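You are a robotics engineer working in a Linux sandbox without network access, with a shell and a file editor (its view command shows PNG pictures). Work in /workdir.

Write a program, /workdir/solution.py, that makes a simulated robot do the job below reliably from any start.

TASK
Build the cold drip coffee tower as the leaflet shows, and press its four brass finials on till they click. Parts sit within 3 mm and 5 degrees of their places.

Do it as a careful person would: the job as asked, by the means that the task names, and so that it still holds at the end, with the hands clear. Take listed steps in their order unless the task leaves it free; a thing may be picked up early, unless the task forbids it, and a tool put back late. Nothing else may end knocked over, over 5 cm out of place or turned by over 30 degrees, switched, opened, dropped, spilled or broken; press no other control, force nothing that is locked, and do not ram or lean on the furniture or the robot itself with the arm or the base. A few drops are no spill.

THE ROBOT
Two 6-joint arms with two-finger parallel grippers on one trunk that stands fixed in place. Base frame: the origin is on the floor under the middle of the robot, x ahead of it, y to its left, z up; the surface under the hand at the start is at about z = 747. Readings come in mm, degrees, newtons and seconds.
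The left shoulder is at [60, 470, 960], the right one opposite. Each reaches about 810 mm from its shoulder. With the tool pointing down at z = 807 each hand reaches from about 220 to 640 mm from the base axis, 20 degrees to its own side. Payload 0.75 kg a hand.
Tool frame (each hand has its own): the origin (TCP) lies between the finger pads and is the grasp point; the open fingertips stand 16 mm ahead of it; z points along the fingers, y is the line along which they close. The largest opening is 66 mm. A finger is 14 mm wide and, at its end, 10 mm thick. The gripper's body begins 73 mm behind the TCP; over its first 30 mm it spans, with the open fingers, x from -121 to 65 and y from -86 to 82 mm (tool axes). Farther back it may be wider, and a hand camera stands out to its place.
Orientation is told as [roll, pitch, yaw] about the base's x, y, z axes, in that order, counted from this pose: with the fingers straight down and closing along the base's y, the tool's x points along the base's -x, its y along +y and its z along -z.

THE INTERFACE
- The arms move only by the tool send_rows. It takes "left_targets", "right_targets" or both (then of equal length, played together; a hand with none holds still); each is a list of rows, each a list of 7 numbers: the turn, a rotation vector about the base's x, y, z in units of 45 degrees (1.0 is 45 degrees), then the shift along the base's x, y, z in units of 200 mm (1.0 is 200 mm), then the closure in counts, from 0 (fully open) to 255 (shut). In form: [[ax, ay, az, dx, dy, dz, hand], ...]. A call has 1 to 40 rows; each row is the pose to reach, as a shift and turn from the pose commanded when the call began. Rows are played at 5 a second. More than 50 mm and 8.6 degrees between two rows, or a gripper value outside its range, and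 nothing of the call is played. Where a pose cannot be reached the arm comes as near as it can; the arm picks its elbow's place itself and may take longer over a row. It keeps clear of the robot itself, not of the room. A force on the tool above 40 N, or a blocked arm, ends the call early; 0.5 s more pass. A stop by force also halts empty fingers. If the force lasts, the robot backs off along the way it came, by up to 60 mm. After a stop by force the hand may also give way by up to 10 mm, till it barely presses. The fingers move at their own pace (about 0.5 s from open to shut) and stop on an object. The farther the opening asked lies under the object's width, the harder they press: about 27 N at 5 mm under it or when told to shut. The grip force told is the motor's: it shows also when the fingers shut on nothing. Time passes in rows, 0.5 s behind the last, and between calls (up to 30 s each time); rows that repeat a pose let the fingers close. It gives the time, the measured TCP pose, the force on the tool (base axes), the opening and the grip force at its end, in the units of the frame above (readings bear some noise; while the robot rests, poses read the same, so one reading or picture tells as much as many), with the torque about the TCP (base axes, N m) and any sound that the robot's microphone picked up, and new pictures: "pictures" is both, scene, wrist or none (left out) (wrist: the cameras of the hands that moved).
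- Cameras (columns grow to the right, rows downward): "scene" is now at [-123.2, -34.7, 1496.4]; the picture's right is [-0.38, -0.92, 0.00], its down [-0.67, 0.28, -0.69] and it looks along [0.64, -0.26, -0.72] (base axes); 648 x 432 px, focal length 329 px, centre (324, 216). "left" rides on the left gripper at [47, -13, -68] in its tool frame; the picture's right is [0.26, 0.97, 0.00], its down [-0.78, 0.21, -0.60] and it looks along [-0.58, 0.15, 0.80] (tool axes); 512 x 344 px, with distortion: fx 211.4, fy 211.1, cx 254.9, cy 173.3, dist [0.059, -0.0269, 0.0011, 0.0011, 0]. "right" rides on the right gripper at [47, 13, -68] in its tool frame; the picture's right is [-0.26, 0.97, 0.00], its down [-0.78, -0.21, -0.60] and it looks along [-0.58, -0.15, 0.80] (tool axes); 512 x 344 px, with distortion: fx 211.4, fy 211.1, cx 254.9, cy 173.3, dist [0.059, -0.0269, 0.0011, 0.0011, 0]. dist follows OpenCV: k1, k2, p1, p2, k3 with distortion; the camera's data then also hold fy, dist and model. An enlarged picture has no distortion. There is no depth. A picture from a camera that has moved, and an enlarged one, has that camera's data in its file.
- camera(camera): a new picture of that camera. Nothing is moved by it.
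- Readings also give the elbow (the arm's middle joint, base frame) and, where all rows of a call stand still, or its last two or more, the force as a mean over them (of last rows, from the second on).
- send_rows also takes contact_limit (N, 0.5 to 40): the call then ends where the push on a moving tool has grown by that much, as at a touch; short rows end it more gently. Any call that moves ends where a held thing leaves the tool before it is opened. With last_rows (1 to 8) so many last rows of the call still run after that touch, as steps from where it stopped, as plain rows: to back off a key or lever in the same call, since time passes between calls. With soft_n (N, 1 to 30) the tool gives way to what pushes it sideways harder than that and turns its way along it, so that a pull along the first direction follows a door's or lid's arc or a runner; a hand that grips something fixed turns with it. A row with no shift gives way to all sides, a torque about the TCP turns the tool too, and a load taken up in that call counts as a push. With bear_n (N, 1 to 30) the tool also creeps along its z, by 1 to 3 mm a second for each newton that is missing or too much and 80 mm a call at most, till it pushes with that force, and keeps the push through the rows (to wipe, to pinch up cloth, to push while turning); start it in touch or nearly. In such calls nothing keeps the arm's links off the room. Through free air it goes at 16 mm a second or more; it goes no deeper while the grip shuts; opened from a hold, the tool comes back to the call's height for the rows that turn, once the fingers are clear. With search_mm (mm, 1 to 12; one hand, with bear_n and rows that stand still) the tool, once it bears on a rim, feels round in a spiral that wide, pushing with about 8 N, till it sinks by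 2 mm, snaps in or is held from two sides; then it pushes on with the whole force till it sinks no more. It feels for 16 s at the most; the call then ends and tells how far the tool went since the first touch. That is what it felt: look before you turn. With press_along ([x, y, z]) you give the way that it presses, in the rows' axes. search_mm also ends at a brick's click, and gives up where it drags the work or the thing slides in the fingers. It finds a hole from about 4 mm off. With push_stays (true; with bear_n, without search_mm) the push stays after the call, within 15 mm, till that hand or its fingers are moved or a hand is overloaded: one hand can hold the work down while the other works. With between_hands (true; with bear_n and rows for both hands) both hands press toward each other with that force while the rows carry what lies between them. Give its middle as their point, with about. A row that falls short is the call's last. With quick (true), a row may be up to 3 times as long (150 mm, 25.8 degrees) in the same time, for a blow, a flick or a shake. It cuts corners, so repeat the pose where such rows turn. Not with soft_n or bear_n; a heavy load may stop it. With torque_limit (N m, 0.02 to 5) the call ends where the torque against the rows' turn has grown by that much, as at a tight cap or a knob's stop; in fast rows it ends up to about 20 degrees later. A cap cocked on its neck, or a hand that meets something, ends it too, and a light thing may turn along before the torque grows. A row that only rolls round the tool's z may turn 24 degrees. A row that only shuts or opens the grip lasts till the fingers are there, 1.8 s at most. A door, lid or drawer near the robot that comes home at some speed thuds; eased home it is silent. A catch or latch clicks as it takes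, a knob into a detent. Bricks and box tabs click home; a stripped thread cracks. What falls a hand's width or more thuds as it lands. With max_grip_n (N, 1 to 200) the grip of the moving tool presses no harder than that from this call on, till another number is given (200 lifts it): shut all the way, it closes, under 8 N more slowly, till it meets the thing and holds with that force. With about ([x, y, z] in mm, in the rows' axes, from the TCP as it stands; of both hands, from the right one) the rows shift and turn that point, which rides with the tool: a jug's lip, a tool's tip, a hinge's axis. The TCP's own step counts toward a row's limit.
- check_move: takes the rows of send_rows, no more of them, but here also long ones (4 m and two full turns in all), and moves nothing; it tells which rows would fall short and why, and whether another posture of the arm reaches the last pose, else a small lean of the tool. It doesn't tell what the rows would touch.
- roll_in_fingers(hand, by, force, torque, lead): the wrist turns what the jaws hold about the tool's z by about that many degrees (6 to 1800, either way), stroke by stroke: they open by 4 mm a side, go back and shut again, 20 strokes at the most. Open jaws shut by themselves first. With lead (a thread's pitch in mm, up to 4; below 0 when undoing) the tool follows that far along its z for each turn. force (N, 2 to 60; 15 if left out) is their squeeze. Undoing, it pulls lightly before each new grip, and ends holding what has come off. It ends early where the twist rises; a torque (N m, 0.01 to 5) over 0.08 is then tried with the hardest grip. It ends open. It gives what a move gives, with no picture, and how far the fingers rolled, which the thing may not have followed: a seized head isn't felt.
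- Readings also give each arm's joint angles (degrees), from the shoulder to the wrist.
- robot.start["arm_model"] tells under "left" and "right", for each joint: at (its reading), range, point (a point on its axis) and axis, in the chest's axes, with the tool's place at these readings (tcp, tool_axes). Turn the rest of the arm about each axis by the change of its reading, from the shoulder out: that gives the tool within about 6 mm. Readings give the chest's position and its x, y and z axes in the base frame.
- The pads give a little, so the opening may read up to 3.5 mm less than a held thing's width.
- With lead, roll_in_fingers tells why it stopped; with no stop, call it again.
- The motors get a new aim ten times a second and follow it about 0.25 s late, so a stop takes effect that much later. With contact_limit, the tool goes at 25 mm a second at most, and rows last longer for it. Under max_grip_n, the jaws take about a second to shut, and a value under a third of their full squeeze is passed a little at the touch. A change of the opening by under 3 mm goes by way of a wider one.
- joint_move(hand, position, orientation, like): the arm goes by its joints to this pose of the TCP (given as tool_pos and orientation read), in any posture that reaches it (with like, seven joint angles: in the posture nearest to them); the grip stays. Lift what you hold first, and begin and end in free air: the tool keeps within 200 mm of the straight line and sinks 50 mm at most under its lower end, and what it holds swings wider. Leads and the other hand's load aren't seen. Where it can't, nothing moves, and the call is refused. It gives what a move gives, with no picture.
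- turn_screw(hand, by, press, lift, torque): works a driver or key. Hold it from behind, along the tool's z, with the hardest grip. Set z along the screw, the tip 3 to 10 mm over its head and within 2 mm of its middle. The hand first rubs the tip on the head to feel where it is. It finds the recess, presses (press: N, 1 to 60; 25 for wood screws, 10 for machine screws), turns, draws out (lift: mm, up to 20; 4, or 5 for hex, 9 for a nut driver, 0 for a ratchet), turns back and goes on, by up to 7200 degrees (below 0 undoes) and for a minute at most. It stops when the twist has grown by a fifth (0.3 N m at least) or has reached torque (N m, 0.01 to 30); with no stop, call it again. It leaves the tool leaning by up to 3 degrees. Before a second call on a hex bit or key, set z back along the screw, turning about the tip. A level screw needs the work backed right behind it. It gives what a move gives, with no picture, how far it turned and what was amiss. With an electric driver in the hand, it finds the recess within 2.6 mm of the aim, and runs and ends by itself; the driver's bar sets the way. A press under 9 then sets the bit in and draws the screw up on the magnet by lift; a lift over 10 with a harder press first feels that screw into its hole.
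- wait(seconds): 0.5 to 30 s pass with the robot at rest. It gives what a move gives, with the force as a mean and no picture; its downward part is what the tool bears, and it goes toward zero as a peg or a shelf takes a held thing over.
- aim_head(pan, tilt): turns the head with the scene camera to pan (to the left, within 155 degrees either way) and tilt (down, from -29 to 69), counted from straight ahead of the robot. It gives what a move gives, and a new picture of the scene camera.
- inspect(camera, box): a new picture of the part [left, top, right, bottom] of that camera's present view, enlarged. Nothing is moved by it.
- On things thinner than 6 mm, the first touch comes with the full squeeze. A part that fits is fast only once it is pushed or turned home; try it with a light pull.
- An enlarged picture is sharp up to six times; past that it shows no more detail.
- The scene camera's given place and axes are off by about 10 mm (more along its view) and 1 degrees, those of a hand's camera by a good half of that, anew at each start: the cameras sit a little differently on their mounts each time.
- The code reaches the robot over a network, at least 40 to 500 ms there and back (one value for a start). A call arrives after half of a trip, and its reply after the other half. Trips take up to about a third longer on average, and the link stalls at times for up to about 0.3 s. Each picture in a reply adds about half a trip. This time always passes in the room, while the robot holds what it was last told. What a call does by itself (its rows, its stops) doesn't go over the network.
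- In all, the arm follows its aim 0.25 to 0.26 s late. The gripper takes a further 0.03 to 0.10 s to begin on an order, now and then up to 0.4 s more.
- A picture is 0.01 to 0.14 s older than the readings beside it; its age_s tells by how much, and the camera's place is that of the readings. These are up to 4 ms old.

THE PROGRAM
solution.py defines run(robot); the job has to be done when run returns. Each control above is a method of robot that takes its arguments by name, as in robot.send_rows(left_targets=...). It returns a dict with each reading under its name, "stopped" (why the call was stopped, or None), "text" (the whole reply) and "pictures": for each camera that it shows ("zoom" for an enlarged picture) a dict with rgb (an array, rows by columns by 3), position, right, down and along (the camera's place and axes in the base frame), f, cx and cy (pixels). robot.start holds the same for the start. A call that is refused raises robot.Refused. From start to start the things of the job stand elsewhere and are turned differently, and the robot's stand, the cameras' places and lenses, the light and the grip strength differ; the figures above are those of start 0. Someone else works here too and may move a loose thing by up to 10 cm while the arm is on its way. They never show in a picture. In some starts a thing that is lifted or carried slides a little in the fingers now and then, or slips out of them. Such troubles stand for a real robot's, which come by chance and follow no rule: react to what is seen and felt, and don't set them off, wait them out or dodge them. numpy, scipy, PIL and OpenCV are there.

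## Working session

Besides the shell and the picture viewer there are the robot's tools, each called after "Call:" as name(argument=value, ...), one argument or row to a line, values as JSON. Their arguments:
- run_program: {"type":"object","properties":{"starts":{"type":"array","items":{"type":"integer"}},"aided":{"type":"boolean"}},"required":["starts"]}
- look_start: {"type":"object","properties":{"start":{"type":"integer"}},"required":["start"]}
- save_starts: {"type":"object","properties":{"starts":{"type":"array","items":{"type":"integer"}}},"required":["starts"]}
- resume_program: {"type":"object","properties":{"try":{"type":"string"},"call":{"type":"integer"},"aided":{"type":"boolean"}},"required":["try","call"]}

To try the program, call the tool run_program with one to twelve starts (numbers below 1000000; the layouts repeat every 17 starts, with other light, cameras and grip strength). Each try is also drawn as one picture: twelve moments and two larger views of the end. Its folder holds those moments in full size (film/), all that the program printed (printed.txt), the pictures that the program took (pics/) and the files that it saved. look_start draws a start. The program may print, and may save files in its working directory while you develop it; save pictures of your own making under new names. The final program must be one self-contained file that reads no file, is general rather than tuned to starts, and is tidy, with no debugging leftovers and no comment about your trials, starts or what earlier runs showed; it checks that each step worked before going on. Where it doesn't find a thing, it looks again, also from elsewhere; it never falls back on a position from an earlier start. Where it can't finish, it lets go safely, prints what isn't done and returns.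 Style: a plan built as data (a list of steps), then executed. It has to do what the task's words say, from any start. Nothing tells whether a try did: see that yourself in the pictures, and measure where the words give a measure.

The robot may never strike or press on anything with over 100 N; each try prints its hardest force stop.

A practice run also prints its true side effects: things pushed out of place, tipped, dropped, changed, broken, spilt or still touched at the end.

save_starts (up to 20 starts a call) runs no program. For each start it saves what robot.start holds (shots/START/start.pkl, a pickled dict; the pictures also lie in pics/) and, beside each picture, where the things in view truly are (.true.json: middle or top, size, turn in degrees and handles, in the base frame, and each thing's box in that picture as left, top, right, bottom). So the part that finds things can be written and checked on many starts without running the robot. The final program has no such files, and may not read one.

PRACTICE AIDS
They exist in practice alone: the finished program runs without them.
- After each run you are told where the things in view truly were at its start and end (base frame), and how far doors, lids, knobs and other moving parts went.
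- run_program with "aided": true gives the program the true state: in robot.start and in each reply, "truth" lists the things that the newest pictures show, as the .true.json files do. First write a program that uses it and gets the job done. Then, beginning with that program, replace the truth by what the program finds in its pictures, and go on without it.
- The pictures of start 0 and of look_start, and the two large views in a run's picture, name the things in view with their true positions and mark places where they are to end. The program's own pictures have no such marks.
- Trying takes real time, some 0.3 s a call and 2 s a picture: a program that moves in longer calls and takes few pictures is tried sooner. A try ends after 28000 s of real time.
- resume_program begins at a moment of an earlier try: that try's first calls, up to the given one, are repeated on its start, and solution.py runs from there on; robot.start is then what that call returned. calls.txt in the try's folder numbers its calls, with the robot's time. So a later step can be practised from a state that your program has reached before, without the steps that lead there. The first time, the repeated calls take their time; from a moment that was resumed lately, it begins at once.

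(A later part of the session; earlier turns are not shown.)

```bash
cd /workdir && cat src/10_maths.py src/20_shapes.py src/30_view.py
```

```text
"""Builds the cold drip coffee tower with two soft arms, guided by the head and hand cameras.

Lengths are in mm and angles in degrees. Poses are 4 x 4 matrices.
"""
import contextlib
import copy
import functools
import itertools
from collections import namedtuple

import cv2
import numpy as np
from scipy.spatial import ConvexHull
from scipy.spatial.distance import cdist
from scipy.spatial.transform import Rotation

TABLE = 747.0
HANDS = ("left", "right")
X, Y, Z = np.eye(3)


# ---------------------------------------------------------------- poses

def rotation(vector):
    return cv2.Rodrigues(np.radians(np.asarray(vector, float)))[0]


def turn_of(matrix):
    return np.degrees(Rotation.from_matrix(matrix[:3, :3]).as_rotvec())


def pose(position=(0, 0, 0), turn=(0, 0, 0)):
    """The pose at a position, turned by a rotation vector or a matrix."""
    result = np.eye(4)
    result[:3, :3] = turn if np.ndim(turn) == 2 else rotation(turn)
    result[:3, 3] = position
    return result


def inverse(frame):
    return pose(-frame[:3, 3] @ frame[:3, :3], frame[:3, :3].T)


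def carry(frame, points):
    return np.asarray(points, float) @ frame[:3, :3].T + frame[:3, 3]


def shifted(frame, shift):
    return pose(frame[:3, 3] + shift, frame[:3, :3])


def difference(goal, frame):
    """Shift and rotation vector, in outer axes, that take a frame to a goal."""
    return np.r_[goal[:3, 3] - frame[:3, 3], turn_of(goal[:3, :3] @ frame[:3, :3].T)]


def moved(frame, step):
    return pose(frame[:3, 3] + step[:3], rotation(step[3:]) @ frame[:3, :3])


def length(vectors):
    return np.linalg.norm(vectors, axis=-1)


def unit(vectors):
    return vectors / np.maximum(length(vectors), 1e-9)[..., None]


def bearing(vector):
    return np.degrees(np.arctan2(vector[1], vector[0]))


def lean_of(frame):
    return np.degrees(np.arccos(np.clip(frame[2, 2], -1, 1)))


def grid(*axes):
    return np.stack(np.meshgrid(*axes, indexing="ij"), -1).reshape(-1, len(axes))


# ---------------------------------------------------------------- shapes

# The colour of each material, facing up and facing sideways, counted from the table's colour:
# brightness, red over green and green over blue, all logarithmic.
COLOURS = {
    "unknown": [(0.1, 0.12, -0.03), (0.1, 0.12, -0.03)],
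    "table": [(0.0, 0.0, 0.0), (0.0, 0.0, 0.0)],
    "walnut": [(-0.08, 0.41, 0.07), (-0.75, 0.36, 0.12)],
    "beech": [(0.10, 0.38, 0.23), (-0.26, 0.43, 0.33)],
    "pine": [(0.45, 0.25, 0.13), (0.0, 0.25, 0.14)],
    "brass": [(0.19, 0.34, 0.58), (-0.40, 0.41, 0.65)],
    "glass": [(0.30, 0.06, -0.05), (0.32, 0.05, -0.06)],
    "band": [(-0.45, -0.33, 0.19), (-0.47, -0.33, 0.19)],
    "blue": [(0.10, -0.05, -0.17), (0.15, -0.05, -0.16)],
    "white": [(0.66, 0.16, -0.04), (0.30, 0.15, -0.03)],
    "red": [(-0.15, 0.82, -0.04), (-0.75, 0.90, 0.07)],
    "black": [(-0.75, 0.15, -0.06), (-0.90, 0.15, -0.06)],
}
MATERIALS = list(COLOURS)
PALETTE = np.array(list(COLOURS.values()))


class Turned:
    """A solid of revolution, from its outline as (radius, height) points with the solid on the left."""

    def __init__(self, material, *outline, at=(0, 0)):
        self.material = MATERIALS.index(material)
        self.at = np.array([*at, 0.0])
        self.outline = np.array(outline, float)
        self.r, self.z = self.outline[:-1].T
        self.dr, dz = np.diff(self.outline, axis=0).T
        self.dz = np.where(dz == 0, 0.01, dz)
        self.facing = -self.dr / np.hypot(self.dr, self.dz)
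        self.radius, self.top = self.outline.max(0)
        self.bottom = self.outline[:, 1].min()
        self.corners = self.at + grid((-self.radius, self.radius), (-self.radius, self.radius), (self.bottom, self.top))

    def hit(self, eye, rays):
        """How far each ray goes to the surface, and how much the surface faces up there."""
        eye = eye - self.at
        slope = self.dr / self.dz
        radius = self.r + slope * (eye[2] - self.z)
        growth = slope * rays[:, 2:]
        a = (rays[:, :2] ** 2).sum(1)[:, None] - growth ** 2
        b = (rays[:, :2] @ eye[:2])[:, None] - radius * growth
        square = b * b - a * (eye[:2] @ eye[:2] - radius ** 2)
        root = np.sqrt(np.maximum(square, 0))
        reach = (np.stack([-root, root]) - b) / np.where(a == 0, 1e-9, a)
        share = (eye[2] + reach * rays[:, 2:] - self.z) / self.dz
        reach = np.where((square > 0) & (share >= 0) & (share <= 1) & (reach > 0), reach, np.inf).min(0)
        return reach.min(1), self.facing[reach.argmin(1)]

    def distance(self, points):
        """Roughly how far points are outside the solid, taken as a stack of cylinders."""
        radius, height = length(points[:, :2] - self.at[:2])[:, None], points[:, 2:]
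        gaps = np.maximum(radius - self.r - np.maximum(self.dr, 0), np.maximum(self.z - height, height - self.z - self.dz))
        return np.where(self.dz > 0.1, gaps, np.inf).min(1)

    def edges(self, eye, step):
        """Points and directions along the rims, and along the outline as seen from the eye."""
        eye = eye - self.at
        facing = np.arctan2(eye[1], eye[0])
        for radius, height in self.outline[self.outline[:, 0] > 0]:
            angle = facing + np.linspace(0, 2 * np.pi, int(np.clip(6.3 * radius / step, 8, 48)), endpoint=False)
            out = np.stack([np.cos(angle), np.sin(angle), 0 * angle], 1)
            yield self.at + radius * out + height * Z, np.cross(Z, out)
        for r, z, dr, dz in zip(self.r, self.z, self.dr, self.dz):
            cosine = (r + dr / dz * (eye[2] - z)) / (length(eye[:2]) + 1e-9)
            if abs(cosine) < 1 and dz > 0.4 * step:
                for angle in facing + np.arccos(cosine) * np.array([1, -1]):
                    out = np.array([np.cos(angle), np.sin(angle), 0])
                    yield line(self.at + r * out + z * Z, self.at + (r + dr) * out + (z + dz) * Z, step)


class Hull:
    """A convex solid, from its corners; round holes (x, y, radius) may pass through it along z."""

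    def __init__(self, material, corners, holes=(), lines=()):
        self.material = MATERIALS.index(material)
        self.corners = np.array(corners, float)
        self.planes = np.unique(ConvexHull(self.corners).equations.round(6), axis=0)
        self.holes = holes
        self.lines = np.array(lines, float)

    def hit(self, eye, rays):
        rate = rays @ self.planes[:, :3].T
        reach = -(self.planes[:, :3] @ eye + self.planes[:, 3]) / np.where(rate == 0, 1e-9, rate)
        entries = np.where(rate < 0, reach, -np.inf)
        entry = np.maximum(entries.max(1), 0)
        solid = (entry > 0) & (entry < np.where(rate >= 0, reach, np.inf).min(1))
        for x, y, radius in self.holes:
            solid &= length(eye[:2] + entry[:, None] * rays[:, :2] - (x, y)) > radius
        return np.where(solid, entry, np.inf), self.planes[entries.argmax(1), 2]

    def distance(self, points):
        gaps = (points @ self.planes[:, :3].T + self.planes[:, 3]).max(1)
        for x, y, radius in self.holes:
            gaps = np.maximum(gaps, radius - length(points[:, :2] - (x, y)))
        return gaps

    def edges(self, eye, step):
        return [line(start, end, step) for start, end in self.lines]


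def line(start, end, step):
    count = int(np.clip(length(end - start) / step, 1, 20))
    share = (np.arange(count) + 0.7) / (count + 0.4)
    return start + share[:, None] * (end - start), np.tile(unit(end - start), (count, 1))


def block(material, xs, ys, zs, holes=(), plain=False):
    corners = grid(xs, ys, zs)
    lines = [(a, b) for a, b in itertools.combinations(corners, 2) if (a != b).sum() == 1 and not plain]
    return Hull(material, corners, holes, lines)


def board(material, half, bottom, top, bevel, holes=()):
    """A square board with a bevel round its top."""
    rings = [np.array([(x, y, z) for x, y in ((r, r), (-r, r), (-r, -r), (r, -r))])
             for r, z in ((half, bottom), (half, top - bevel), (half - bevel, top))]
    lines = [pair for ring in rings[:2] for pair in zip(ring, np.roll(ring, 1, 0))] + list(zip(*rings[:2]))
    return Hull(material, np.vstack(rings), holes, lines)


@functools.lru_cache(maxsize=64)
def fingers(opening):
    """Both fingers in the tool's frame; their sharpest edges are drawn."""
    solids = []
    for side in (-1, 1):
        tip_1, tip_2, tip_3, tip_4, low_1, low_2, bend_1, bend_2, *rear = (np.array([
            (8.6, 0.1, 16), (-1.4, 0.1, 16), (8.6, 1.2, 16), (-1.4, 1.2, 16), (-23, 6, -45), (-23, 20, -45),
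            (16.8, 4.1, -25), (16.8, 19.5, -25), (30, 6, -48), (30, 22, -48), (-25, 8, -73), (-25, 22, -73),
            (30, 8, -73), (30, 22, -73)]) + Y * opening / 2) * (1, side, 1)
        solids += [Hull("black", [tip_1, tip_2, tip_3, tip_4, low_1, low_2, bend_1, bend_2],
                        lines=[(tip_1, tip_2), (tip_2, low_1), (tip_3, bend_2), (tip_1, bend_1)]),
                   Hull("black", [low_1, low_2, bend_1, bend_2, *rear])]
    return solids


def housing(hand):
    """The gripper behind its fingers: the rail, the wrist, the camera in use and the bracket opposite."""
    aside = -13 if hand == "left" else 13
    return [block("black", *sides, plain=True) for sides in (
        ((-20, 20), (-86, 86), (-100, -73)), ((-35, 35), (-45, 45), (-215, -100)),
        ((30, 65), (aside - 12, aside + 12), (-95, -73)), ((-121, -20), (-25, 25), (-125, -73)))]


def pin(bottom, top, at=(0, 0)):
    return Turned("brass", (3.6, bottom), (3.6, top - 0.8), (2.9, top), (0, top), at=at)


def pillar(height, top):
    return [Turned("beech", (0, 0), (8.5, 0), (8.5, height - 8), (9.5, height - 8), (9.5, height), (0, height)),
            pin(height, top)]


PINS = [(48, 48), (-48, 48), (-48, -48), (48, -48)]
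BASE_TOP, LONG, SHORT, PLATE = 20.3, 106.0, 66.0, 10.0
SHAPES = {
    "base": [board("walnut", 75, 4, BASE_TOP, 2), block("black", (-73, 73), (-73, 73), (0, 4), plain=True),
             Turned("brass", (35, BASE_TOP), (35, 24.3), (31.3, 24.3), (31.3, BASE_TOP)),
             *[pin(BASE_TOP, 36.2, at) for at in PINS]],
    "plate": [block("walnut", (-63, 63), (-63, 63), (0, PLATE), [(0, 0, 22.7)] + [(*at, 4.8) for at in PINS]),
              Turned("walnut", (22.7, PLATE), (22.7, 0)),
              *[Turned("black", (4.8, PLATE), (4.8, 0), at=at) for at in PINS]],
    "long pillar": pillar(LONG, 132),
    "short pillar": pillar(SHORT, 85),
    "carafe": [Turned("glass", (0, 0), (29, 0), (29, 33)), Turned("band", (29.2, 33), (29.2, 42.3)),
               Turned("glass", (29, 42.3), (29, 48), (22, 56), (22, 65), (0, 65))],
    "chamber": [Turned("glass", (0, 0), (5, 0), (5, 12), (22, 18.8), (22, 44.5)),
                Turned("brass", (22, 44.5), (28, 44.5), (28, 55.9), (22, 55.9)),
                Turned("glass", (22, 55.9), (22, 74))],
    "filter": [Turned("white", (0, 0), (18, 0), (18, 4.7), (2.4, 4.7), (2.4, 33.3), (6.3, 33.3), (6.3, 47), (0, 47))],
    "jar": [Turned("blue", (21.6, 32), (29, 32), (29, 92), (0, 92)),
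            Turned("brass", (0, 0), (2.6, 0), (4.6, 20), (21.6, 20), (21.6, 32))],
    "lid": [Turned("walnut", (0, 0), (25, 0), (25, 7), (29, 7), (29, 13), (11, 13), (11, 26), (5, 26)),
            Turned("black", (5, 26), (3.5, 24), (3.5, 0))],
    "needle": [Turned("brass", (0, 0), (2.5, 0), (2.5, 94.5)),
               Turned("red", (0, 94.5), (8.5, 94.5), (8.5, 107.6), (0, 107.6))],
    "finial": [Turned("brass", (0, 0), (8.7, 0), (8.7, 10), (8.1, 14), (6.5, 17.3), (3.8, 19.9), (0, 20.9))],
    "rack": [block("pine", (-100, 100), (-45, 45), (0, 10))],
    "stand": [block("pine", (-131, 38), (-36, 36), (0, 60), [(-92, 0, 23), (0, 0, 23)]),
              *[Turned("beech", (23, 60), (23, 0), at=(x, 0)) for x in (-92, 0)],
              block("pine", (38, 80), (-18, 18), (0, 39), [(62, 0, 3)])],
    "rails": [block("pine", (low, low + 10), (-155, 155), (0, 14), plain=True) for low in (-40, 30)],
    "leaflet": [Hull("white", [(x, y, z) for x in (-212, 212) for y, z in ((0, 0), (135, 265), (150, 0))],
                     lines=[((-212, 0, 0), (212, 0, 0)), ((-212, 0, 0), (-212, 90, 177)), ((212, 0, 0), (212, 90, 177))])],
}

# The parts that are laid out on a holder, each with its place there.
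LAID_OUT = {
    "rails": [("plate", (0, -80, 14)), ("plate", (0, 80, 14))],
    "rack": [(kind, (x, y, 10)) for kind, y in (("long pillar", 26), ("short pillar", -26)) for x in (-75, -25, 25, 75)],
    "stand": [("jar", (0, 0, 26)), ("needle", (62, 0, 5))],
}


# ---------------------------------------------------------------- pictures

Outline = namedtuple("Outline", "points pixels normals contrast")
Placed = namedtuple("Placed", "solids pose")
CONTRAST_WEIGHTS = np.array([0.5, 1.0, 1.0])


def log_colours(rgb):
    logs = np.log(rgb + np.float32(12))
    return np.stack([logs.mean(-1), logs[..., 0] - logs[..., 1], logs[..., 1] - logs[..., 2]], -1)


def sample(image, pixels):
    flat = pixels.reshape(len(pixels), -1, 2).astype(np.float32)
    values = cv2.remap(image, flat, None, cv2.INTER_LINEAR, borderMode=cv2.BORDER_REPLICATE)
    return values.reshape(pixels.shape[:-1] + image.shape[2:])


def cast(scene, eye, rays):
    """Distance, owner and expected colour of what each ray meets first."""
    depth = np.where(rays[:, 2] < 0, (TABLE - eye[2]) / np.minimum(rays[:, 2], -1e-6), 1e6)
    ground = eye + depth[:, None] * rays
    on_table = (abs(ground[:, 0] - 520) < 270) & (abs(ground[:, 1]) < 700)
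    material, facing, owner = on_table.astype(int), np.ones(len(rays)), np.full(len(rays), -1)
    for number, (solids, frame) in enumerate(scene):
        local_eye, local_rays = carry(inverse(frame), eye), rays @ frame[:3, :3]
        for solid in solids:
            middle = solid.corners.mean(0)
            towards = middle - local_eye
            near = towards @ towards - (local_rays @ towards) ** 2 < length(solid.corners - middle).max() ** 2
            if near.any():
                reach, up = solid.hit(local_eye, local_rays[near])
                first = reach < depth[near]
                which = np.flatnonzero(near)[first]
                depth[which] = reach[first]
                facing[which] = up[first] * frame[2, 2] + 0.7 * np.sqrt(abs(1 - up[first] ** 2)) * length(frame[2, :2])
                material[which], owner[which] = solid.material, number
    facing = np.maximum(facing, 0)[:, None]
    return depth, owner, PALETTE[material, 0] * facing + PALETTE[material, 1] * (1 - facing)


class View:
    """A picture with its lens, and the pose (right, down, along) that the robot gave for it."""

    def __init__(self, camera, picture):
        self.camera = camera
        self.given = pose(picture["position"], Rotation.from_matrix(
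            np.transpose([picture["right"], picture["down"], picture["along"]])).as_matrix())
        self.focal = np.array([picture["f"], picture.get("fy", picture["f"])])
        self.centre = np.array([picture["cx"], picture["cy"]]) - 0.5
        self.distortion = picture.get("dist")
        self.rgb = cv2.GaussianBlur(picture["rgb"].astype(np.float32), (0, 0), 0.6)
        self.size = np.array(self.rgb.shape[1::-1])
        self.blurred = {}

    def project(self, frame, points):
        local = carry(inverse(frame), points)
        flat = local[..., :2] / np.maximum(local[..., 2:], 1e-3)
        if self.distortion is not None:
            k1, k2, p1, p2 = self.distortion[:4]
            x, y = flat[..., 0], flat[..., 1]
            square = np.minimum(x * x + y * y, 2.6)
            scale = 1 + k1 * square + k2 * square ** 2 + 2 * (p1 * np.clip(y, -2, 2) + p2 * np.clip(x, -2, 2))
            flat = np.stack([x * scale + p2 * square, y * scale + p1 * square], -1)
        return flat * self.focal + self.centre

    def shows(self, pixels, margin=3):
        return ((pixels > margin) & (pixels < self.size - 1 - margin)).all(-1)

    def colours(self, blur):
        if blur not in self.blurred:
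            self.blurred[blur] = cv2.GaussianBlur(log_colours(self.rgb), (0, 0), blur)
        return self.blurred[blur]

    def outlines(self, frame, scene, numbers, spacing=5.0):
        """For some things of a scene: the edges that should show, with the change of colour across each."""
        eye, parts = frame[:3, 3], []
        for number in numbers:
            solids, place = scene[number]
            step = spacing * length(place[:3, 3] - eye) / self.focal[0]
            for solid in solids:
                for points, directions in solid.edges(carry(inverse(place), eye), step):
                    parts.append((carry(place, points), directions @ place[:3, :3].T, np.full(len(points), number)))
        if not parts:
            return {}
        points, directions, owners = map(np.concatenate, zip(*parts))
        pixels = self.project(frame, points)
        inside = self.shows(pixels) & ((points - eye) @ frame[:3, 2] > 15)
        points, directions, owners, pixels = points[inside], directions[inside], owners[inside], pixels[inside]
        distance, rays = length(points - eye), unit(points - eye)
        across = unit(np.cross(rays, directions)) * 1.2 / self.focal[0]
        normals = unit(self.project(frame, points + 0.01 * directions) - pixels)[:, ::-1] * (1, -1)
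        aside = self.project(frame, eye + 100 * (rays + across)) - pixels
        normals *= np.sign((normals * aside).sum(1))[:, None]
        depth, owner, colour = (values.reshape(2, len(points), *values.shape[1:]) for values in
                                cast(scene, eye, unit(np.vstack([rays - across, rays + across]))))
        pixel = distance / self.focal[0]
        slack = np.where(owner == owners, 1.5 + 3 * pixel + np.sqrt(40 * pixel) * (owner[0] != owner[1]), 1 + 3 * pixel)
        contrast = colour[1] - colour[0]
        good = ((depth > distance - slack).all(0) & (owner == owners).any(0)
                & (length(contrast * CONTRAST_WEIGHTS) > 0.1))
        found = {number: good & (owners == number) for number in numbers}
        return {number: Outline(points[mine], pixels[mine], normals[mine], contrast[mine])
                for number, mine in found.items() if mine.sum() >= 5}

    def agreement(self, outline, pixels, blur):
        """From 0 to 1: how well the picture shows an outline at each of several placings (pixels) of it."""
        colours, aside = self.colours(blur), outline.normals * 1.5 * blur
        change = (sample(colours, pixels + aside) - sample(colours, pixels - aside)) * CONTRAST_WEIGHTS
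        return (likeness(change, outline.contrast * CONTRAST_WEIGHTS) * self.shows(pixels, 0)).mean(-1)

    def edge_offsets(self, outline, reach):
        """How far along its normal each edge of an outline truly lies, and how sure that is."""
        steps = np.arange(-reach - 2, reach + 2.1, 0.5)
        across = outline.pixels[:, None] + outline.normals[:, None] * steps[:, None]
        along = (outline.normals[:, ::-1] * (1, -1))[:, None]
        profile = sum(sample(self.rgb, across + k * along) for k in (-1, 0, 1)) / 3
        slope = length(profile[:, 4:-2] - profile[:, 2:-4])
        colours = log_colours(profile)
        change = (colours[:, 7:-1] - colours[:, 1:-7]) * CONTRAST_WEIGHTS
        peak = (slope[:, 1:-1] >= slope[:, 2:]) & (slope[:, 1:-1] > slope[:, :-2])
        merit = peak * np.maximum(likeness(change, (outline.contrast * CONTRAST_WEIGHTS)[:, None]), 0)
        steps = steps[4:-4]
        rows, best = np.arange(len(merit)), (merit * np.exp(-(steps / reach) ** 2)).argmax(1)
        before, at, after = (slope[rows, best + k] for k in range(3))
        fraction = np.clip((before - after) / np.minimum(before - 2 * at + after, -1e-6), -1, 1)
        return steps[best] + 0.25 * fraction, merit[rows, best]


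def likeness(change, expected):
    """Near 1 where a change of colour points the expected way and is at least half as large."""
    along = (change * expected).sum(-1) / length(expected)
    return np.clip(along / (0.5 * length(expected)), -0.3, 1) * np.abs(along) / (length(change) + 1e-6)
```

```bash
cd /workdir && cat src/35_arm.py src/40_belief.py src/45_find.py
```

```text
# ---------------------------------------------------------------- the arms' geometry

SHOULDERS = {"left": np.array([60.0, 470, 960]), "right": np.array([60.0, -470, 960])}
JOINT_AXES = np.array([Z, Y, Y, X, Y, X])
LINKS = np.array([(0, 0, 0), (59.55, 0, 300), (200, 0, 0), (100, 0, 0), (70, 0, 0), (129.7, 0, 0)])
JOINT_RANGE = np.array([(-167, 167), (-97, 69.5), (21, 171), (-75, 75), (-97, 118), (-170, 170)])
TOOL_DOWN = np.diag([-1.0, 1, -1])
FLANGE = rotation(-90 * Y) @ TOOL_DOWN
UPPER_ARM, FOREARM, WRIST_TO_TOOL = length(LINKS[1]), 300.0, 199.7
ELBOW_OFFSET = np.degrees(np.arctan2(LINKS[1, 0], LINKS[1, 2]))


def linkage(hand, joints):
    """The tool's pose, and each joint's place and axis."""
    turn, place, places, axes = np.eye(3), SHOULDERS[hand], [], []
    for axis, angle, link in zip(JOINT_AXES, joints - (0, 0, 90, 0, 0, 0), LINKS):
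        turn = turn @ rotation(axis * angle)
        places.append(place)
        axes.append(turn @ axis)
        place = place + turn @ link
    return pose(place, turn @ FLANGE), np.array(places), np.array(axes)


def jacobian(hand, joints):
    """The tool's shift and turn for each degree of each joint."""
    tool, places, axes = linkage(hand, joints)
    return np.hstack([np.radians(np.cross(axes, tool[:3, 3] - places)), axes]).T


def joints_for(hand, tool):
    """The elbow-up joint angles for a pose of the tool, or None if it is out of reach."""
    wrist = carry(tool, -WRIST_TO_TOOL * Z) - SHOULDERS[hand]
    span = length(wrist)
    if not 100 < span < UPPER_ARM + FOREARM:
        return None
    lift = np.degrees(np.arccos((UPPER_ARM ** 2 + span ** 2 - FOREARM ** 2) / (2 * UPPER_ARM * span)))
    bend = np.degrees(np.arccos((UPPER_ARM ** 2 + FOREARM ** 2 - span ** 2) / (2 * UPPER_ARM * FOREARM)))
    waist, elbow = bearing(wrist), 180 - bend + ELBOW_OFFSET
    shoulder = 90 - bearing((length(wrist[:2]), wrist[2])) - lift - ELBOW_OFFSET
    rest = (rotation(waist * Z) @ rotation((shoulder + elbow - 90) * Y)).T @ tool[:3, :3] @ FLANGE.T
    side = 1 if rest[2, 0] < 0 else -1
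    return np.array([waist, shoulder, elbow, bearing(side * np.array([-rest[2, 0], rest[1, 0]])),
                     side * np.degrees(np.arccos(np.clip(rest[0, 0], -1, 1))),
                     bearing(side * np.array([rest[0, 2], rest[0, 1]]))])


def attitude(heading, tilt):
    """The tool leaning out from straight down toward a heading, with its fingers closing level."""
    return rotation(heading * Z) @ rotation(-tilt * Y) @ TOOL_DOWN


# ---------------------------------------------------------------- what is believed about the world

class Belief:
    """One joint Gaussian over the small corrections of all cameras, arms and things."""

    def __init__(self):
        self.mean, self.covariance = np.zeros(0), np.zeros((0, 0))

    def add(self, spread):
        own = len(self.mean) + np.arange(len(spread))
        self.mean, self.covariance = np.pad(self.mean, (0, len(own))), np.pad(self.covariance, (0, len(own)))
        self.loosen(own, spread)
        return own

    def loosen(self, own, spread):
        self.covariance[own, own] += np.square(spread)

    def fade(self, own, share, spread):
        """Keeps only a share of what is known about some corrections, whose natural spread is given."""
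        self.mean[own] *= share
        self.covariance[own] *= share
        self.covariance[:, own] *= share
        self.loosen(own, np.sqrt(1 - share ** 2) * np.asarray(spread))

    def freeze(self, own):
        """Takes some corrections as exactly known."""
        self.covariance -= self.covariance[:, own] @ np.linalg.solve(self.covariance[np.ix_(own, own)], self.covariance[own])

    def slopes(self, body, other):
        """How the pose of a body, as seen from another and in its own axes, changes with the corrections."""
        def relative(values):
            return inverse(other.pose(values)) @ body.pose(values)

        back, slopes = inverse(relative(self.mean)), np.zeros((6, len(self.mean)))
        for index in set(body.corrections) | set(other.corrections):
            values = self.mean.copy()
            values[index] += 1e-3
            change = back @ relative(values)
            slopes[:, index] = np.r_[change[:3, 3], np.degrees(change[[2, 0, 1], [1, 2, 0]])] / 1e-3
        return slopes

    def learn(self, slopes, spread, information, pull):
        gain = self.covariance @ slopes.T @ np.linalg.inv(np.eye(6) + information @ spread)
        self.mean = self.mean + gain @ pull
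        self.covariance = self.covariance - gain @ information @ slopes @ self.covariance
        self.covariance = (self.covariance + self.covariance.T) / 2


class Body:
    """Something whose pose, counted from a parent (or the room), is known up to a small correction."""

    def __init__(self, belief, local, spread, parent=None):
        self.belief, self.local, self.parent = belief, local, parent
        self.own = belief.add(spread)

    @property
    def corrections(self):
        return [*self.own, *(self.parent.corrections if self.parent else ())]

    def pose(self, values=None):
        values = self.belief.mean if values is None else values
        local = self.local @ pose(*values[self.own].reshape(2, 3))
        return self.parent.pose(values) @ local if self.parent else local

    def put(self, frame, spread, parent=None):
        """Forgets where it was; it is now at a pose, and rides with a parent."""
        self.belief.fade(self.own, 0, spread)
        self.local, self.parent = inverse(parent.pose()) @ frame if parent else frame, parent

    def loosen(self, frame, spread):
        """It may have shifted along and turned about the axes of a frame."""
        local = inverse(self.pose()) @ frame
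        axes = local[:3, :3].T
        motions = np.block([[axes, 0 * axes], [np.radians(np.cross(local[:3, 3], axes)), axes]]).T * spread
        self.belief.covariance[np.ix_(self.own, self.own)] += motions @ motions.T

    def assume(self, frame, spread):
        """Takes it as known that it is at a pose, relative to its parent."""
        slopes, gap = np.eye(len(self.belief.mean))[self.own], inverse(self.pose()) @ frame
        information = np.diag(np.square(spread) ** -1.0)
        self.belief.learn(slopes, slopes @ self.belief.covariance @ slopes.T, information,
                          information @ np.r_[gap[:3, 3], turn_of(gap)])


class Thing(Body):
    def __init__(self, belief, kind, local, spread, parent=None):
        super().__init__(belief, local, spread, parent)
        self.kind, self.solids = kind, SHAPES[kind]


def displaced(view, frame, place, points, offsets):
    """The pixels of a thing's points for each of some small shifts and turns in its own axes."""
    local = carry(inverse(place), points)
    local = local + offsets[:, None, :3] + np.cross(np.radians(offsets[:, None, 3:]), local)
    return view.project(inverse(place) @ frame, local)


def pixel_slopes(view, frame, place, outline):
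    return np.moveaxis(displaced(view, frame, place, outline.points, np.eye(6) / 100) - outline.pixels, 0, -1) * 100


def rough_match(view, frame, place, outline, spread, random):
    """The most likely offset of a thing, by drawing offsets within their spread from coarse to fine."""
    outline = Outline(*(values[::1 + len(values) // 70] for values in outline))
    slopes, root = pixel_slopes(view, frame, place, outline), np.linalg.cholesky(spread)
    _, gains, axes = np.linalg.svd(slopes.reshape(-1, 6) @ root / np.sqrt(len(slopes)), full_matrices=False)
    if gains[0] < 0.8:
        return np.zeros(6)
    best, width = np.zeros((1, 6)), np.full(6, 1.5)
    for blur in [blur for blur in (8, 4, 2, 1) if blur == 1 or blur < gains[0] / 2]:
        for _ in range(2):
            count = int(np.clip(60 * np.prod(np.maximum(gains * width / blur, 1)), 150, 3000))
            draws = np.vstack([best, best[random.integers(len(best), size=count)]
                               + random.normal(size=(count, 6)) * width * (gains > 0.3 * blur)])
            pixels = displaced(view, frame, place, outline.points, draws @ axes @ root.T)
            merit = view.agreement(outline, pixels, blur) - 0.006 * (draws ** 2).sum(1)
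            best, width = draws[np.argsort(-merit)[:12]], np.minimum(width, 1.3 * blur / gains)
    return root @ axes.T @ best[0]


def match(view, frame, scene, number, spread, random):
    """Fits one thing of a scene to a picture. Gives the quality, information and pull, or None if it is hidden."""
    solids, start = scene[number]
    scene, offset = list(scene), np.zeros(6)
    for reach in (None, 3.5, 2.0):
        place = start @ pose(*offset.reshape(2, 3))
        scene[number] = Placed(solids, place)
        outline = view.outlines(frame, scene, [number]).get(number)
        if outline is None or len(outline.points) < 8:
            return None
        if reach is None:
            offset = rough_match(view, frame, place, outline, spread, random)
            continue
        slopes = np.einsum("nk,nki->ni", outline.normals, pixel_slopes(view, frame, place, outline))
        gaps, sureness = view.edge_offsets(outline, reach)
        noise = np.hypot(0.35, 0.12 * view.focal[0] / length(outline.points - frame[:3, 3]))
        gaps, misfit = gaps + slopes @ offset, gaps
        for tolerance in (reach, 0.5 * reach, 0.3 * reach):
            weights = sureness / (1 + (misfit / np.maximum(tolerance, noise)) ** 2) ** 2
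            weights = weights / noise ** 2 * min(1.0, 40 / len(weights))
            information, pull = slopes.T @ (slopes * weights[:, None]), slopes.T @ (weights * gaps)
            offset = spread @ np.linalg.solve(np.eye(6) + information @ spread, pull)
            misfit = gaps - slopes @ offset
    return (sureness * np.exp(-0.5 * (misfit / (0.4 + noise)) ** 2)).mean(), information, pull


# ---------------------------------------------------------------- finding things

TABLE_HUE = np.array([-0.14, 0.10])
Find = namedtuple("Find", "merit pose")


def set_at(place, group):
    return [Placed(solids, place @ local) for solids, local in group]


def corners_of(group):
    return np.vstack([carry(frame, solid.corners) for solids, frame in group for solid in solids])


def scan(view, frame, scene, group, place, offsets, blur):
    """How well a picture shows a group of things at each offset from a place."""
    numbers = range(len(scene), len(scene) + len(group))
    outlines = view.outlines(frame, scene + set_at(place, group), numbers, 3 + 2 * blur)
    if not outlines:
        return np.zeros(len(offsets))
    outline = Outline(*(np.concatenate(values) for values in zip(*outlines.values())))
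    outline = Outline(*(values[::1 + int(len(values) * blur / 250)] for values in outline))
    local = (offsets.reshape(-1, 3) @ place[:3, :3]).reshape(-1, 6)
    return view.agreement(outline, displaced(view, frame, place, outline.points, local), blur)


def hue_fit(view, frame, scene, group, place, random):
    """How well the colours inside a group's outline suit it, and the share of it that shows."""
    corners, group = corners_of(group), set_at(place, group)
    points = carry(place, random.uniform(corners.min(0), corners.max(0), (300, 3)))
    rays, pixels = unit(points - frame[:3, 3]), view.project(frame, points)
    _, owner, colour = cast(scene + group, frame[:3, 3], rays)
    shown = (owner >= len(scene)) & view.shows(pixels)
    if not shown.any():
        return 0.0, 0.0
    misfit = length(sample(view.colours(1), pixels[shown])[:, 1:] - TABLE_HUE - colour[shown, 1:])
    allowed = 0.06 + 0.25 * length(colour[shown, 1:])
    return np.exp(-0.5 * (misfit / allowed) ** 2).mean(), shown.sum() / (cast(group, frame[:3, 3], rays)[1] >= 0).sum()


def search(view, frame, scene, group, area, yaws, random, count=8):
    """The best places on the table for a group, within an area (x from, x to, y from, y to) and among some yaws."""
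    distance = length(frame[:3, 3] - (np.mean(area[:2]), np.mean(area[2:]), TABLE))
    size = length(corners_of(group[:1])[:, :2]).max()
    blur = int(np.clip(2 ** np.round(np.log2(size * view.focal[0] / distance / 15)), 2, 4))
    step, cell, gap = 1.5 * blur * distance / view.focal[0], distance / 7, min(size, 40)
    offsets = grid(*[np.arange(-cell / 2, cell / 2, step)] * 2, *[[0]] * 4)
    finds = []
    for x, y in grid(*(np.arange(low + cell / 2, high + cell / 2, cell) for low, high in (area[:2], area[2:]))):
        for yaw in yaws:
            place = pose((x, y, TABLE), yaw * Z)
            merits = scan(view, frame, [], group, place, offsets, blur)
            for _ in range(5):
                best = merits.argmax()
                finds.append(Find(merits[best], shifted(place, offsets[best, :3])))
                merits[length(offsets - offsets[best]) < gap] = -1
    results = []
    for _, place in distinct(finds, gap)[:count]:
        for level in (blur, blur / 2, blur / 4, 1):
            span = np.linspace(-1, 1, 7) * step * level / blur
            near = grid(span, span, [0], [0], [0], 1.5 * np.degrees(span / size) if len(yaws) > 1 else [0])
            merits = scan(view, frame, scene, group, place, near, max(level, 1))
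            place = moved(place, near[merits.argmax()])
        fit, shown = hue_fit(view, frame, scene, group, place, random)
        results.append(Find(merits.max() * np.sqrt(fit * min(1, 1.5 * shown)), place))
    return distinct(results, gap)


def distinct(finds, gap):
    kept = []
    for find in sorted(finds, key=lambda find: -find.merit)[:200]:
        if all(length(find.pose[:3, 3] - other.pose[:3, 3]) > gap or find.pose[0, :2] @ other.pose[0, :2] < 0
               for other in kept):
            kept.append(find)
    return kept


def stitched(overview, tiles, boxes):
    """One picture from four enlarged quarters, each brought to the brightness of the overview."""
    parts = [tile["rgb"] * np.float32(overview["rgb"][top:bottom, left:right].mean() / tile["rgb"].mean())
             for tile, (left, top, right, bottom) in zip(tiles, boxes)]
    return {**tiles[0], "rgb": np.vstack([np.hstack(parts[:2]), np.hstack(parts[2:])])}
```

```bash
cd /workdir && cat src/50_hand.py src/60_world.py src/65_survey.py
```

```text
# ---------------------------------------------------------------- moving a hand

ARM_SPREAD = [1.0, 0.4, 0.4, 2.8, 2.0, 3.0, 5.0, 4.0, 2.0]
WOBBLE = [0.35, 0.35, 0.35, 0.08, 0.08, 0.08]
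STIFFNESS = np.radians([55.0, 110, 210, 10, 37, 10])
SAG = np.array([0, -1.2, -0.55, 0, -0.1, 0])
FRICTION = np.array([0.11, 1.0, 0.36, 0.12, 0.17, 0.12])
FINE_STRIDE, FULL_OPENING, PAD_X = 8.0, 66.0, 3.5


class Setback(Exception):
    """A step did not go as planned."""


class Hand:
    """An arm as the belief sees it (joint offsets, a shifted shoulder, a local wobble), and how to steer it."""

    def __init__(self, name, world):
        self.name, self.world, self.belief = name, world, world.belief
        self.own = self.belief.add(ARM_SPREAD + WOBBLE)
        self.corrections = list(self.own)
        self.joints = None
        self.read(world.robot.start)
        self.command = linkage(name, self.joints)[0]
        self.closure, self.held, self.grip, self.housing = 0, None, None, housing(name)
        self.sag, self.friction, self.ways = SAG, FRICTION, np.zeros(6)

    def read(self, reply):
        joints = np.array(reply[self.name + "_joint angles"])[[0, 1, 3, 4, 5, 6]]
        joints = joints * ((-1, 1, 1, -1, 1, -1) if self.name == "left" else 1)
        turn = Rotation.from_euler("xyz", reply[self.name + "_orientation"], degrees=True).as_matrix() @ TOOL_DOWN
        gap = difference(pose(reply[self.name + "_tool_pos"], turn), linkage(self.name, joints)[0])
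        slopes = jacobian(self.name, joints)
        joints = joints + np.linalg.solve(slopes.T @ slopes + 0.3 * np.eye(6), slopes.T @ gap)
        if self.joints is not None:
            self.belief.fade(self.own[9:], np.exp(-length(joints - self.joints) / 25), WOBBLE)
        self.joints, self.opening = joints, reply[self.name + "_grip_width"]
        self.force = np.array(reply[self.name + "_contact_force"])

    @property
    def solids(self):
        return fingers(self.opening) + self.housing

    def pose(self, values=None, joints=None):
        values = (self.belief.mean if values is None else values)[self.own]
        tool = linkage(self.name, (self.joints if joints is None else joints) + values[:6])[0]
        return shifted(tool, values[6:9]) @ pose(values[9:12], values[12:])

    def joints_at(self, tool):
        """What the joints read when the tool truly has a pose; None if it can't have it."""
        values = self.belief.mean[self.own]
        joints = joints_for(self.name, shifted(tool @ inverse(pose(values[9:12], values[12:])), -values[6:9]))
        return None if joints is None else joints - values[:6]

    def load(self, joints):
        """The share of their usual sag and friction that the joints have in a posture."""
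        reach = length((linkage(self.name, joints)[1][4] - SHOULDERS[self.name])[:2])
        return np.array([1, 0.1 + reach / 470, 1, 1, 1, 1])

    def aim(self, joints, ways=0):
        """The joint command that ends at some joints, for joints going backward (-1), nowhere (0) or forward (1)."""
        return joints + (self.sag + self.friction * ways) * self.load(joints)

    def send(self, commands, stride=FINE_STRIDE, **options):
        """Plays joint commands in rows no longer than a stride; long rows scatter, so the last ones are held."""
        poses = [self.command]
        for command in commands:
            last, step = poses[-1], difference(linkage(self.name, command)[0], poses[-1])
            count = int(max(length(step[:3]) / stride, length(step[3:]) / 8)) + 1
            poses += [moved(last, step * (row + 1) / count) for row in range(count)]
        poses += poses[-1:] * 3
        for first in range(1, len(poses), 40):
            steps = [difference(goal, self.command) for goal in poses[first:first + 40]]
            reply = self.play(steps, **options)
            self.command = moved(self.command, steps[-1])
            if reply["stopped"]:
                self.command = linkage(self.name, self.aim(self.joints))[0]
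                raise Setback(f"the {self.name} arm was stopped: {reply['stopped']}")
        return reply

    def play(self, steps, **options):
        rows = [[*(step[3:] / 45).tolist(), *(step[:3] / 200).tolist(), self.closure] for step in steps]
        return self.world.call("send_rows", **{self.name + "_targets": rows}, **options)

    def follow(self, path, stride=FINE_STRIDE, free=True):
        """Goes through postures; in free air it learns the joints' sag and friction from where it ends."""
        path = self.cross_over(path, stride, free)
        leverage, anchor, commands = length(jacobian(self.name, path[-1]).T), self.joints, []
        self.ways = 0.5 * np.sign(self.ways)
        for joints in path:
            moving = abs(joints - anchor) * leverage > 0.25
            self.ways, anchor = np.where(moving, np.sign(joints - anchor), self.ways), np.where(moving, joints, anchor)
            commands.append(self.aim(joints, self.ways))
        self.send(commands, stride)
        if free:
            if length((self.pose(joints=path[-1]) - self.pose())[:3, 3] * (1, 1, 0.6)) > 20 or self.flipped():
                self.jump(self.joints)
                raise Setback(f"something is in the way of the {self.name} arm")
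            miss = np.clip(path[-1] - self.joints, -0.6, 0.6) / self.load(path[-1]) * (abs(self.ways) == 1)
            self.sag = np.clip(self.sag + 0.25 * miss, SAG - 1.2, SAG + 1.2)
            self.friction = np.clip(self.friction + 0.07 * miss * self.ways, 0.6 * FRICTION, 1.6 * FRICTION)

    def cross_over(self, path, stride, free):
        """Rows can't be trusted through the wrist's straight position, so the joints lead there. Gives the rest."""
        pitches = np.array(path)[:, 4] * np.sign(self.joints[4])
        if pitches.min() > 0:
            return path
        crossing, bent = (pitches <= 0).argmax(), np.flatnonzero(abs(pitches) > 6)
        before, after = max(bent[bent < crossing], default=-1), min(bent[bent >= crossing], default=len(path) - 1)
        if before >= 0:
            self.follow(path[:before + 1], stride, free)
        self.jump(path[after])
        return self.cross_over(path[after + 1:], stride, free) if path[after + 1:] else path[-1:]

    def flipped(self):
        """Whether the forearm has rolled over, as it may when the wrist passes through its straight position."""
        return abs(self.joints[3]) > 100

    def reach(self, tool):
        joints = self.joints_at(tool)
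        if joints is None:
            raise Setback(f"the {self.name} arm can't reach that far")
        return joints

    def glide(self, goal, speed=35, free=True):
        """Takes the tool straight to a pose, at a speed in mm a second."""
        start = self.pose()
        step = difference(goal, start)
        count = int(max(length(step[:3]), 4 * length(step[3:])) / speed * 5) + 1
        path = [self.reach(moved(start, step * (row + 1) / count)) for row in range(count)]
        self.follow(path, max(FINE_STRIDE, speed / 4), free)

    def slopes_at(self, point):
        """The shift of a point that rides with the tool, and the tool's turn, for each degree of each joint."""
        slopes = jacobian(self.name, self.joints)
        slopes[:3] += np.cross(np.radians(slopes[3:].T), point - self.pose()[:3, 3]).T
        return slopes

    def settle(self, goal, point=(0, 0, 0), across=0.5, upward=2.0, tries=5, free=True):
        """Nudges the tool till a point that rides with it is where it would be with the tool at a goal.

        The wrist makes up for small reversals of the shoulder and elbow, which their friction would spoil.
        """
        for _ in range(tries):
            miss = carry(goal, point) - carry(self.pose(), point)
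            if length(miss[:2]) < across and abs(miss[2]) < upward and length(difference(goal, self.pose())[3:]) < 1.2:
                return
            step, still = self.reach(goal) - self.joints, np.zeros(6, bool)
            slopes = self.slopes_at(carry(self.pose(), point)) / np.array([0.2, 0.2, upward, 0.8, 0.8, 0.8])[:, None]
            wanted = slopes @ step
            for _ in range(2):
                still |= (step * self.ways < 0) & (abs(step) < (0, 0.5, 0.6, 0, 0, 0))
                trial = np.linalg.lstsq(slopes * ~still, wanted, rcond=None)[0]
                step = trial if length(slopes @ trial - wanted) < 1 else step
            count = int(length(miss) / 5) + 1
            self.follow(list(self.joints + np.linspace(0, step, count + 1)[1:]), free=free)

    def press(self, force, point):
        """Bears straight down at a point that is in touch with something firm, by bending each joint as that needs."""
        drops = -self.slopes_at(point)[2]
        command = self.aim(self.joints, np.sign(drops) * (abs(drops) > 0.5)) + np.degrees(drops) * force / 1000 / STIFFNESS
        self.send([command])

    def relax(self):
        """Lets the arm stay where it is, pushing on nothing."""
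        self.ways = 0.4 * np.sign(self.ways)
        self.send([self.aim(self.joints, self.ways)])

    def open_to(self, opening):
        self.closure = int(np.clip(round(255 * (1 - opening / FULL_OPENING)), 0, 255))
        return self.play([np.zeros(6)] * 3)

    def close_on(self, width):
        """Closes slowly till the fingers meet a part of about that width, then squeezes."""
        openings = [*np.arange(self.opening - 4, width - 6, -4), 0, 0, 0]
        rows = [[0] * 6 + [int(255 * (1 - opening / FULL_OPENING))] for opening in openings]
        self.closure = 255
        self.world.call("send_rows", **{self.name + "_targets": rows})

    def take(self, part, grip):
        """From now on a part rides with the tool."""
        self.held, self.grip = part, grip
        part.put(part.pose(), [1.0, 1.0, 0.7, 1.0, 1.0, 1.0], self)

    def doubt_hold(self, share=1.0):
        """What is held may have slid and swung between the pads."""
        self.held.loosen(self.pose() @ pose((PAD_X, 0, 9)), share * np.array([2.0, 0.4, 2.0, 0.8, 2.5, 0.8]))

    def jump(self, joints):
        """Goes by the joints through free air, which also makes the commanded pose known exactly."""
        command = linkage(self.name, self.aim(joints))[0]
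        like = np.insert(joints * ((-1, 1, 1, -1, 1, -1) if self.name == "left" else 1), 2, 0)
        self.world.call("joint_move", hand=self.name, position=command[:3, 3].tolist(), like=like.tolist(),
                        orientation=Rotation.from_matrix(command[:3, :3] @ TOOL_DOWN).as_euler("xyz", True).tolist())
        self.command, self.ways = command, np.zeros(6)


# ---------------------------------------------------------------- the robot in its room

HEAD_SPREAD = [10, 10, 15, 1.2, 1.2, 1.2]
MOUNT_SPREAD = [3.5, 3.5, 8, 0.5, 0.5, 0.5]
ON_TABLE = [25, 25, 0.3, 0.1, 0.1, 5]
IN_GROUP = [1.0, 1.0, 0.2, 0.4, 0.4, 1.5]
SEEN = 0.3
FOREARM_SHAPE = [Turned("black", (0, -15), (30, -15), (30, FOREARM + 30), (0, FOREARM + 30))]
DECK = [block("black", (-200, 196), (-630, 630), (700, 840), plain=True),
        *[Turned("black", (0, 840), (120, 840), (120, 925), (0, 925), at=at[:2]) for at in SHOULDERS.values()]]


def middle(thing):
    corners = np.vstack([solid.corners for solid in thing.solids])
    return carry(thing.pose(), (corners.min(0) + corners.max(0)) / 2)


def top_of(thing):
    return corners_of([Placed(thing.solids, thing.pose())])[:, 2].max()


class World:
    """The hands, the cameras and the things on the table, as far as they are known."""

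    def __init__(self, robot):
        self.robot, self.belief, self.random = robot, Belief(), np.random.default_rng(0)
        self.hands = {name: Hand(name, self) for name in HANDS}
        self.lenses = {name: View(name, picture) for name, picture in robot.start["pictures"].items()}
        self.cameras = {name: Body(self.belief, inverse(hand.pose()) @ self.lenses[name].given, MOUNT_SPREAD, hand)
                        for name, hand in self.hands.items()}
        self.cameras["scene"] = Body(self.belief, self.lenses["scene"].given, HEAD_SPREAD)
        self.things, self.missing, self.failures, self.built, self.clicks = [], [], [], {}, 0

    def call(self, control, **arguments):
        try:
            reply = getattr(self.robot, control)(**arguments)
        except self.robot.Refused as refusal:
            raise Setback(f"{control} was refused: {refusal}") from None
        if "left_tool_pos" in reply:
            for hand in self.hands.values():
                hand.read(reply)
        self.clicks += "click" in reply["text"] or "snap" in reply["text"]
        return reply

    def all_of(self, kind):
        return [thing for thing in self.things if thing.kind == kind]

    def uses(self, thing):
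        """Whether a thing is in the tower."""
        return any(thing in parts for parts in self.built.values())

    def other(self, hand):
        return self.hands["left" if hand.name == "right" else "right"]

    def bodies(self):
        return [*self.things, *self.hands.values()]

    def scene(self, without=()):
        """All bodies but some, followed by the forearms and the deck that the arms stand on."""
        placed = [Placed(body.solids, body.pose()) for body in self.bodies() if body not in without]
        for hand in self.hands.values():
            if hand not in without:
                elbow, _, wrist = linkage(hand.name, hand.joints)[1][2:5]
                along = unit(elbow - wrist)
                across = unit(np.cross(Z, along))
                placed.append(Placed(FOREARM_SHAPE, pose(wrist, np.transpose([across, np.cross(along, across), along]))))
        return placed + [Placed(DECK, pose())]

    def aim_head(self, pan, tilt):
        picture = self.call("aim_head", pan=pan, tilt=tilt)["pictures"]["scene"]
        self.lenses["scene"] = View("scene", picture)
        self.cameras["scene"].local = self.lenses["scene"].given
        return picture

    def picture(self, camera, point=None, radius=0):
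        """A new view; enlarged round a point, if one is given. None if that point is out of sight."""
        if point is None:
            return View(camera, self.call("camera", camera=camera)["pictures"][camera])
        lens, frame = self.lenses[camera], self.cameras[camera].pose()
        centre, depth = lens.project(frame, point), carry(inverse(frame), point)[2]
        if depth < 20 or not lens.shows(centre):
            return None
        half = np.clip(radius * lens.focal[1] / depth / lens.size[1], 1 / 12, 0.49) * lens.size
        centre = np.clip(centre, half, lens.size - half)
        box = np.round(np.r_[centre - half, centre + half]).astype(int).tolist()
        return View(camera, self.call("inspect", camera=camera, box=box)["pictures"]["zoom"])

    def fit(self, view, body, needed=SEEN):
        """Gives the quality with which a view shows a body, or None if it is hidden; learns from a good match."""
        camera = self.cameras[view.camera]
        frame = camera.pose()
        if not view.shows(view.project(frame, middle(body)), -0.4 * view.size[0]):
            return None
        slopes = self.belief.slopes(body, camera)
        blur = np.hypot(0.1, 0.15 * length(body.pose()[:3, 3] - frame[:3, 3]) / view.focal[0])
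        spread = slopes @ self.belief.covariance @ slopes.T + np.diag(np.square([blur] * 3 + [0.1] * 3))
        result = match(view, frame, self.scene(), self.bodies().index(body), spread, self.random)
        if result is None:
            return None
        if result[0] > needed:
            self.belief.learn(slopes, spread, *result[1:])
        return result[0]

    def look(self, camera, bodies, point=None, radius=0):
        """Takes a picture and fits some bodies to it, in their order. Gives the quality of each that is in sight."""
        view = self.picture(camera, point, radius)
        qualities = {body: self.fit(view, body) for body in bodies} if view else {}
        return {body: quality for body, quality in qualities.items() if quality is not None}

    def near(self, point, radius):
        """The things round a point, the most telling ones first."""
        things = [thing for thing in self.things if thing.kind not in ("leaflet", "rails")
                  and length(middle(thing)[:2] - point[:2]) < radius]
        return sorted(things, key=lambda thing: -length(thing.solids[0].corners[:, :2]).max())

    def calibrate(self, hand):
        """Finds where a hand's camera sits, from its view of the fingers at several openings."""
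        camera, shots = self.cameras[hand.name], []
        for opening in (8, 34, FULL_OPENING):
            hand.open_to(opening)
            shots.append((self.picture(hand.name), hand.opening))
        for blur, reach in ((3, 13), (1, 2.5)):
            span = np.linspace(-reach, reach, 15)
            offsets, frame = grid(span, span, 2 * span, [0], [0], [0]), camera.pose()
            merits = np.zeros(len(offsets))
            for view, opening in shots:
                outline = view.outlines(frame, [Placed(fingers(opening), hand.pose())], [0], 10)[0]
                merits += view.agreement(outline, displaced(view, frame, frame, outline.points, -offsets), blur)
            self.belief.mean[camera.own[:3]] += offsets[merits.argmax(), :3]
        camera.put(camera.pose(), [1, 1, 2.5] + MOUNT_SPREAD[3:], hand)
        for view, hand.opening in shots:
            self.fit(view, hand)


# ---------------------------------------------------------------- the survey of the table

WORKPLACE = (230, 800, -660, 600)
HEAD_AIMS = [(-6, 49), (15, 50), (-25, 50), (-6, 42)]
SQUARE, CROSSWISE, ANY_WAY, ROUND = range(0, 90, 10), range(-125, -54, 7), range(0, 360, 12), [0]

# What to look for: kind, number, the yaws that it may have, and where it may be.
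BOARDS = [
    ("base", 1, SQUARE, WORKPLACE),
    ("stand", 1, CROSSWISE, WORKPLACE),
    ("rails", 1, CROSSWISE, WORKPLACE),
    ("rack", 1, CROSSWISE, WORKPLACE),
]
KIT = BOARDS + [
    ("carafe", 1, ROUND, WORKPLACE),
    ("chamber", 1, ROUND, WORKPLACE),
    ("lid", 1, ROUND, WORKPLACE),
    ("filter", 1, ROUND, WORKPLACE),
    ("finial", 4, ROUND, WORKPLACE),
    ("leaflet", 1, range(-120, -59, 5), (580, 820, -150, 450)),
]


def merit_needed(kind):
    """Finials have look-alikes among other brass ware, and the leaflet only matters as an obstacle."""
    return {"finial": 0.62, "leaflet": 0}.get(kind, 0.42)


def around(point, reach):
    """The area of the table round a point."""
    area = np.repeat(point[:2], 2) + reach * np.array([-1, 1, -1, 1])
    return np.clip(area, (220, 260, -800, -760), (780, 820, 760, 800))


def panorama(world, pan, tilt):
    """A sharp view of the table from the head, put together from four enlargements."""
    overview = world.aim_head(pan, tilt)
    step, (x, y) = round(overview["f"] * 0.24), world.lenses["scene"].size // 2
    boxes = [[int(x + 3 * step * (i - 1)), int(y + 2 * step * (j - 1)), int(x + 3 * step * i), int(y + 2 * step * j)]
             for j in (0, 1) for i in (0, 1)]
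    tiles = [world.call("inspect", camera="scene", box=box)["pictures"]["zoom"] for box in boxes]
    return View("scene", stitched(overview, tiles, boxes))


def enter(world, view, kind, place):
    """Adds a thing that was found, with those laid out on it, and fits them to the view."""
    things = [Thing(world.belief, kind, place, ON_TABLE)]
    things += [Thing(world.belief, name, pose(at), IN_GROUP, things[0]) for name, at in LAID_OUT.get(kind, [])]
    world.things += things
    for thing in things[1:] + things[:1]:
        if thing.kind not in ("leaflet", "rails"):
            world.fit(view, thing)


def lacking(world, kit=KIT):
    return [entry for entry in kit if len(world.all_of(entry[0])) < entry[1]]


def take_stock(world, view, area=None):
    """Enters what a view shows of the things that were not found yet."""
    for kind, count, yaws, usual_area in lacking(world):
        group = [Placed(SHAPES[name], pose(at)) for name, at in [(kind, (0, 0, 0))] + LAID_OUT.get(kind, [])]
        for merit, place in search(view, world.cameras[view.camera].pose(), world.scene(), group,
                                   usual_area if area is None else area, yaws, world.random, 8 + 3 * count):
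            known = [length((thing.pose() - place)[:3, 3]) for thing in world.all_of(kind)]
            if merit > merit_needed(kind) and len(known) < count and min(known, default=np.inf) > 18:
                enter(world, view, kind, place)


def survey(world):
    """Finds the kit from the head, which turns further while a board is lacking."""
    for aim in HEAD_AIMS:
        take_stock(world, panorama(world, *aim))
        if not lacking(world, BOARDS):
            break
    if aim != HEAD_AIMS[0]:
        world.aim_head(*HEAD_AIMS[0])
```

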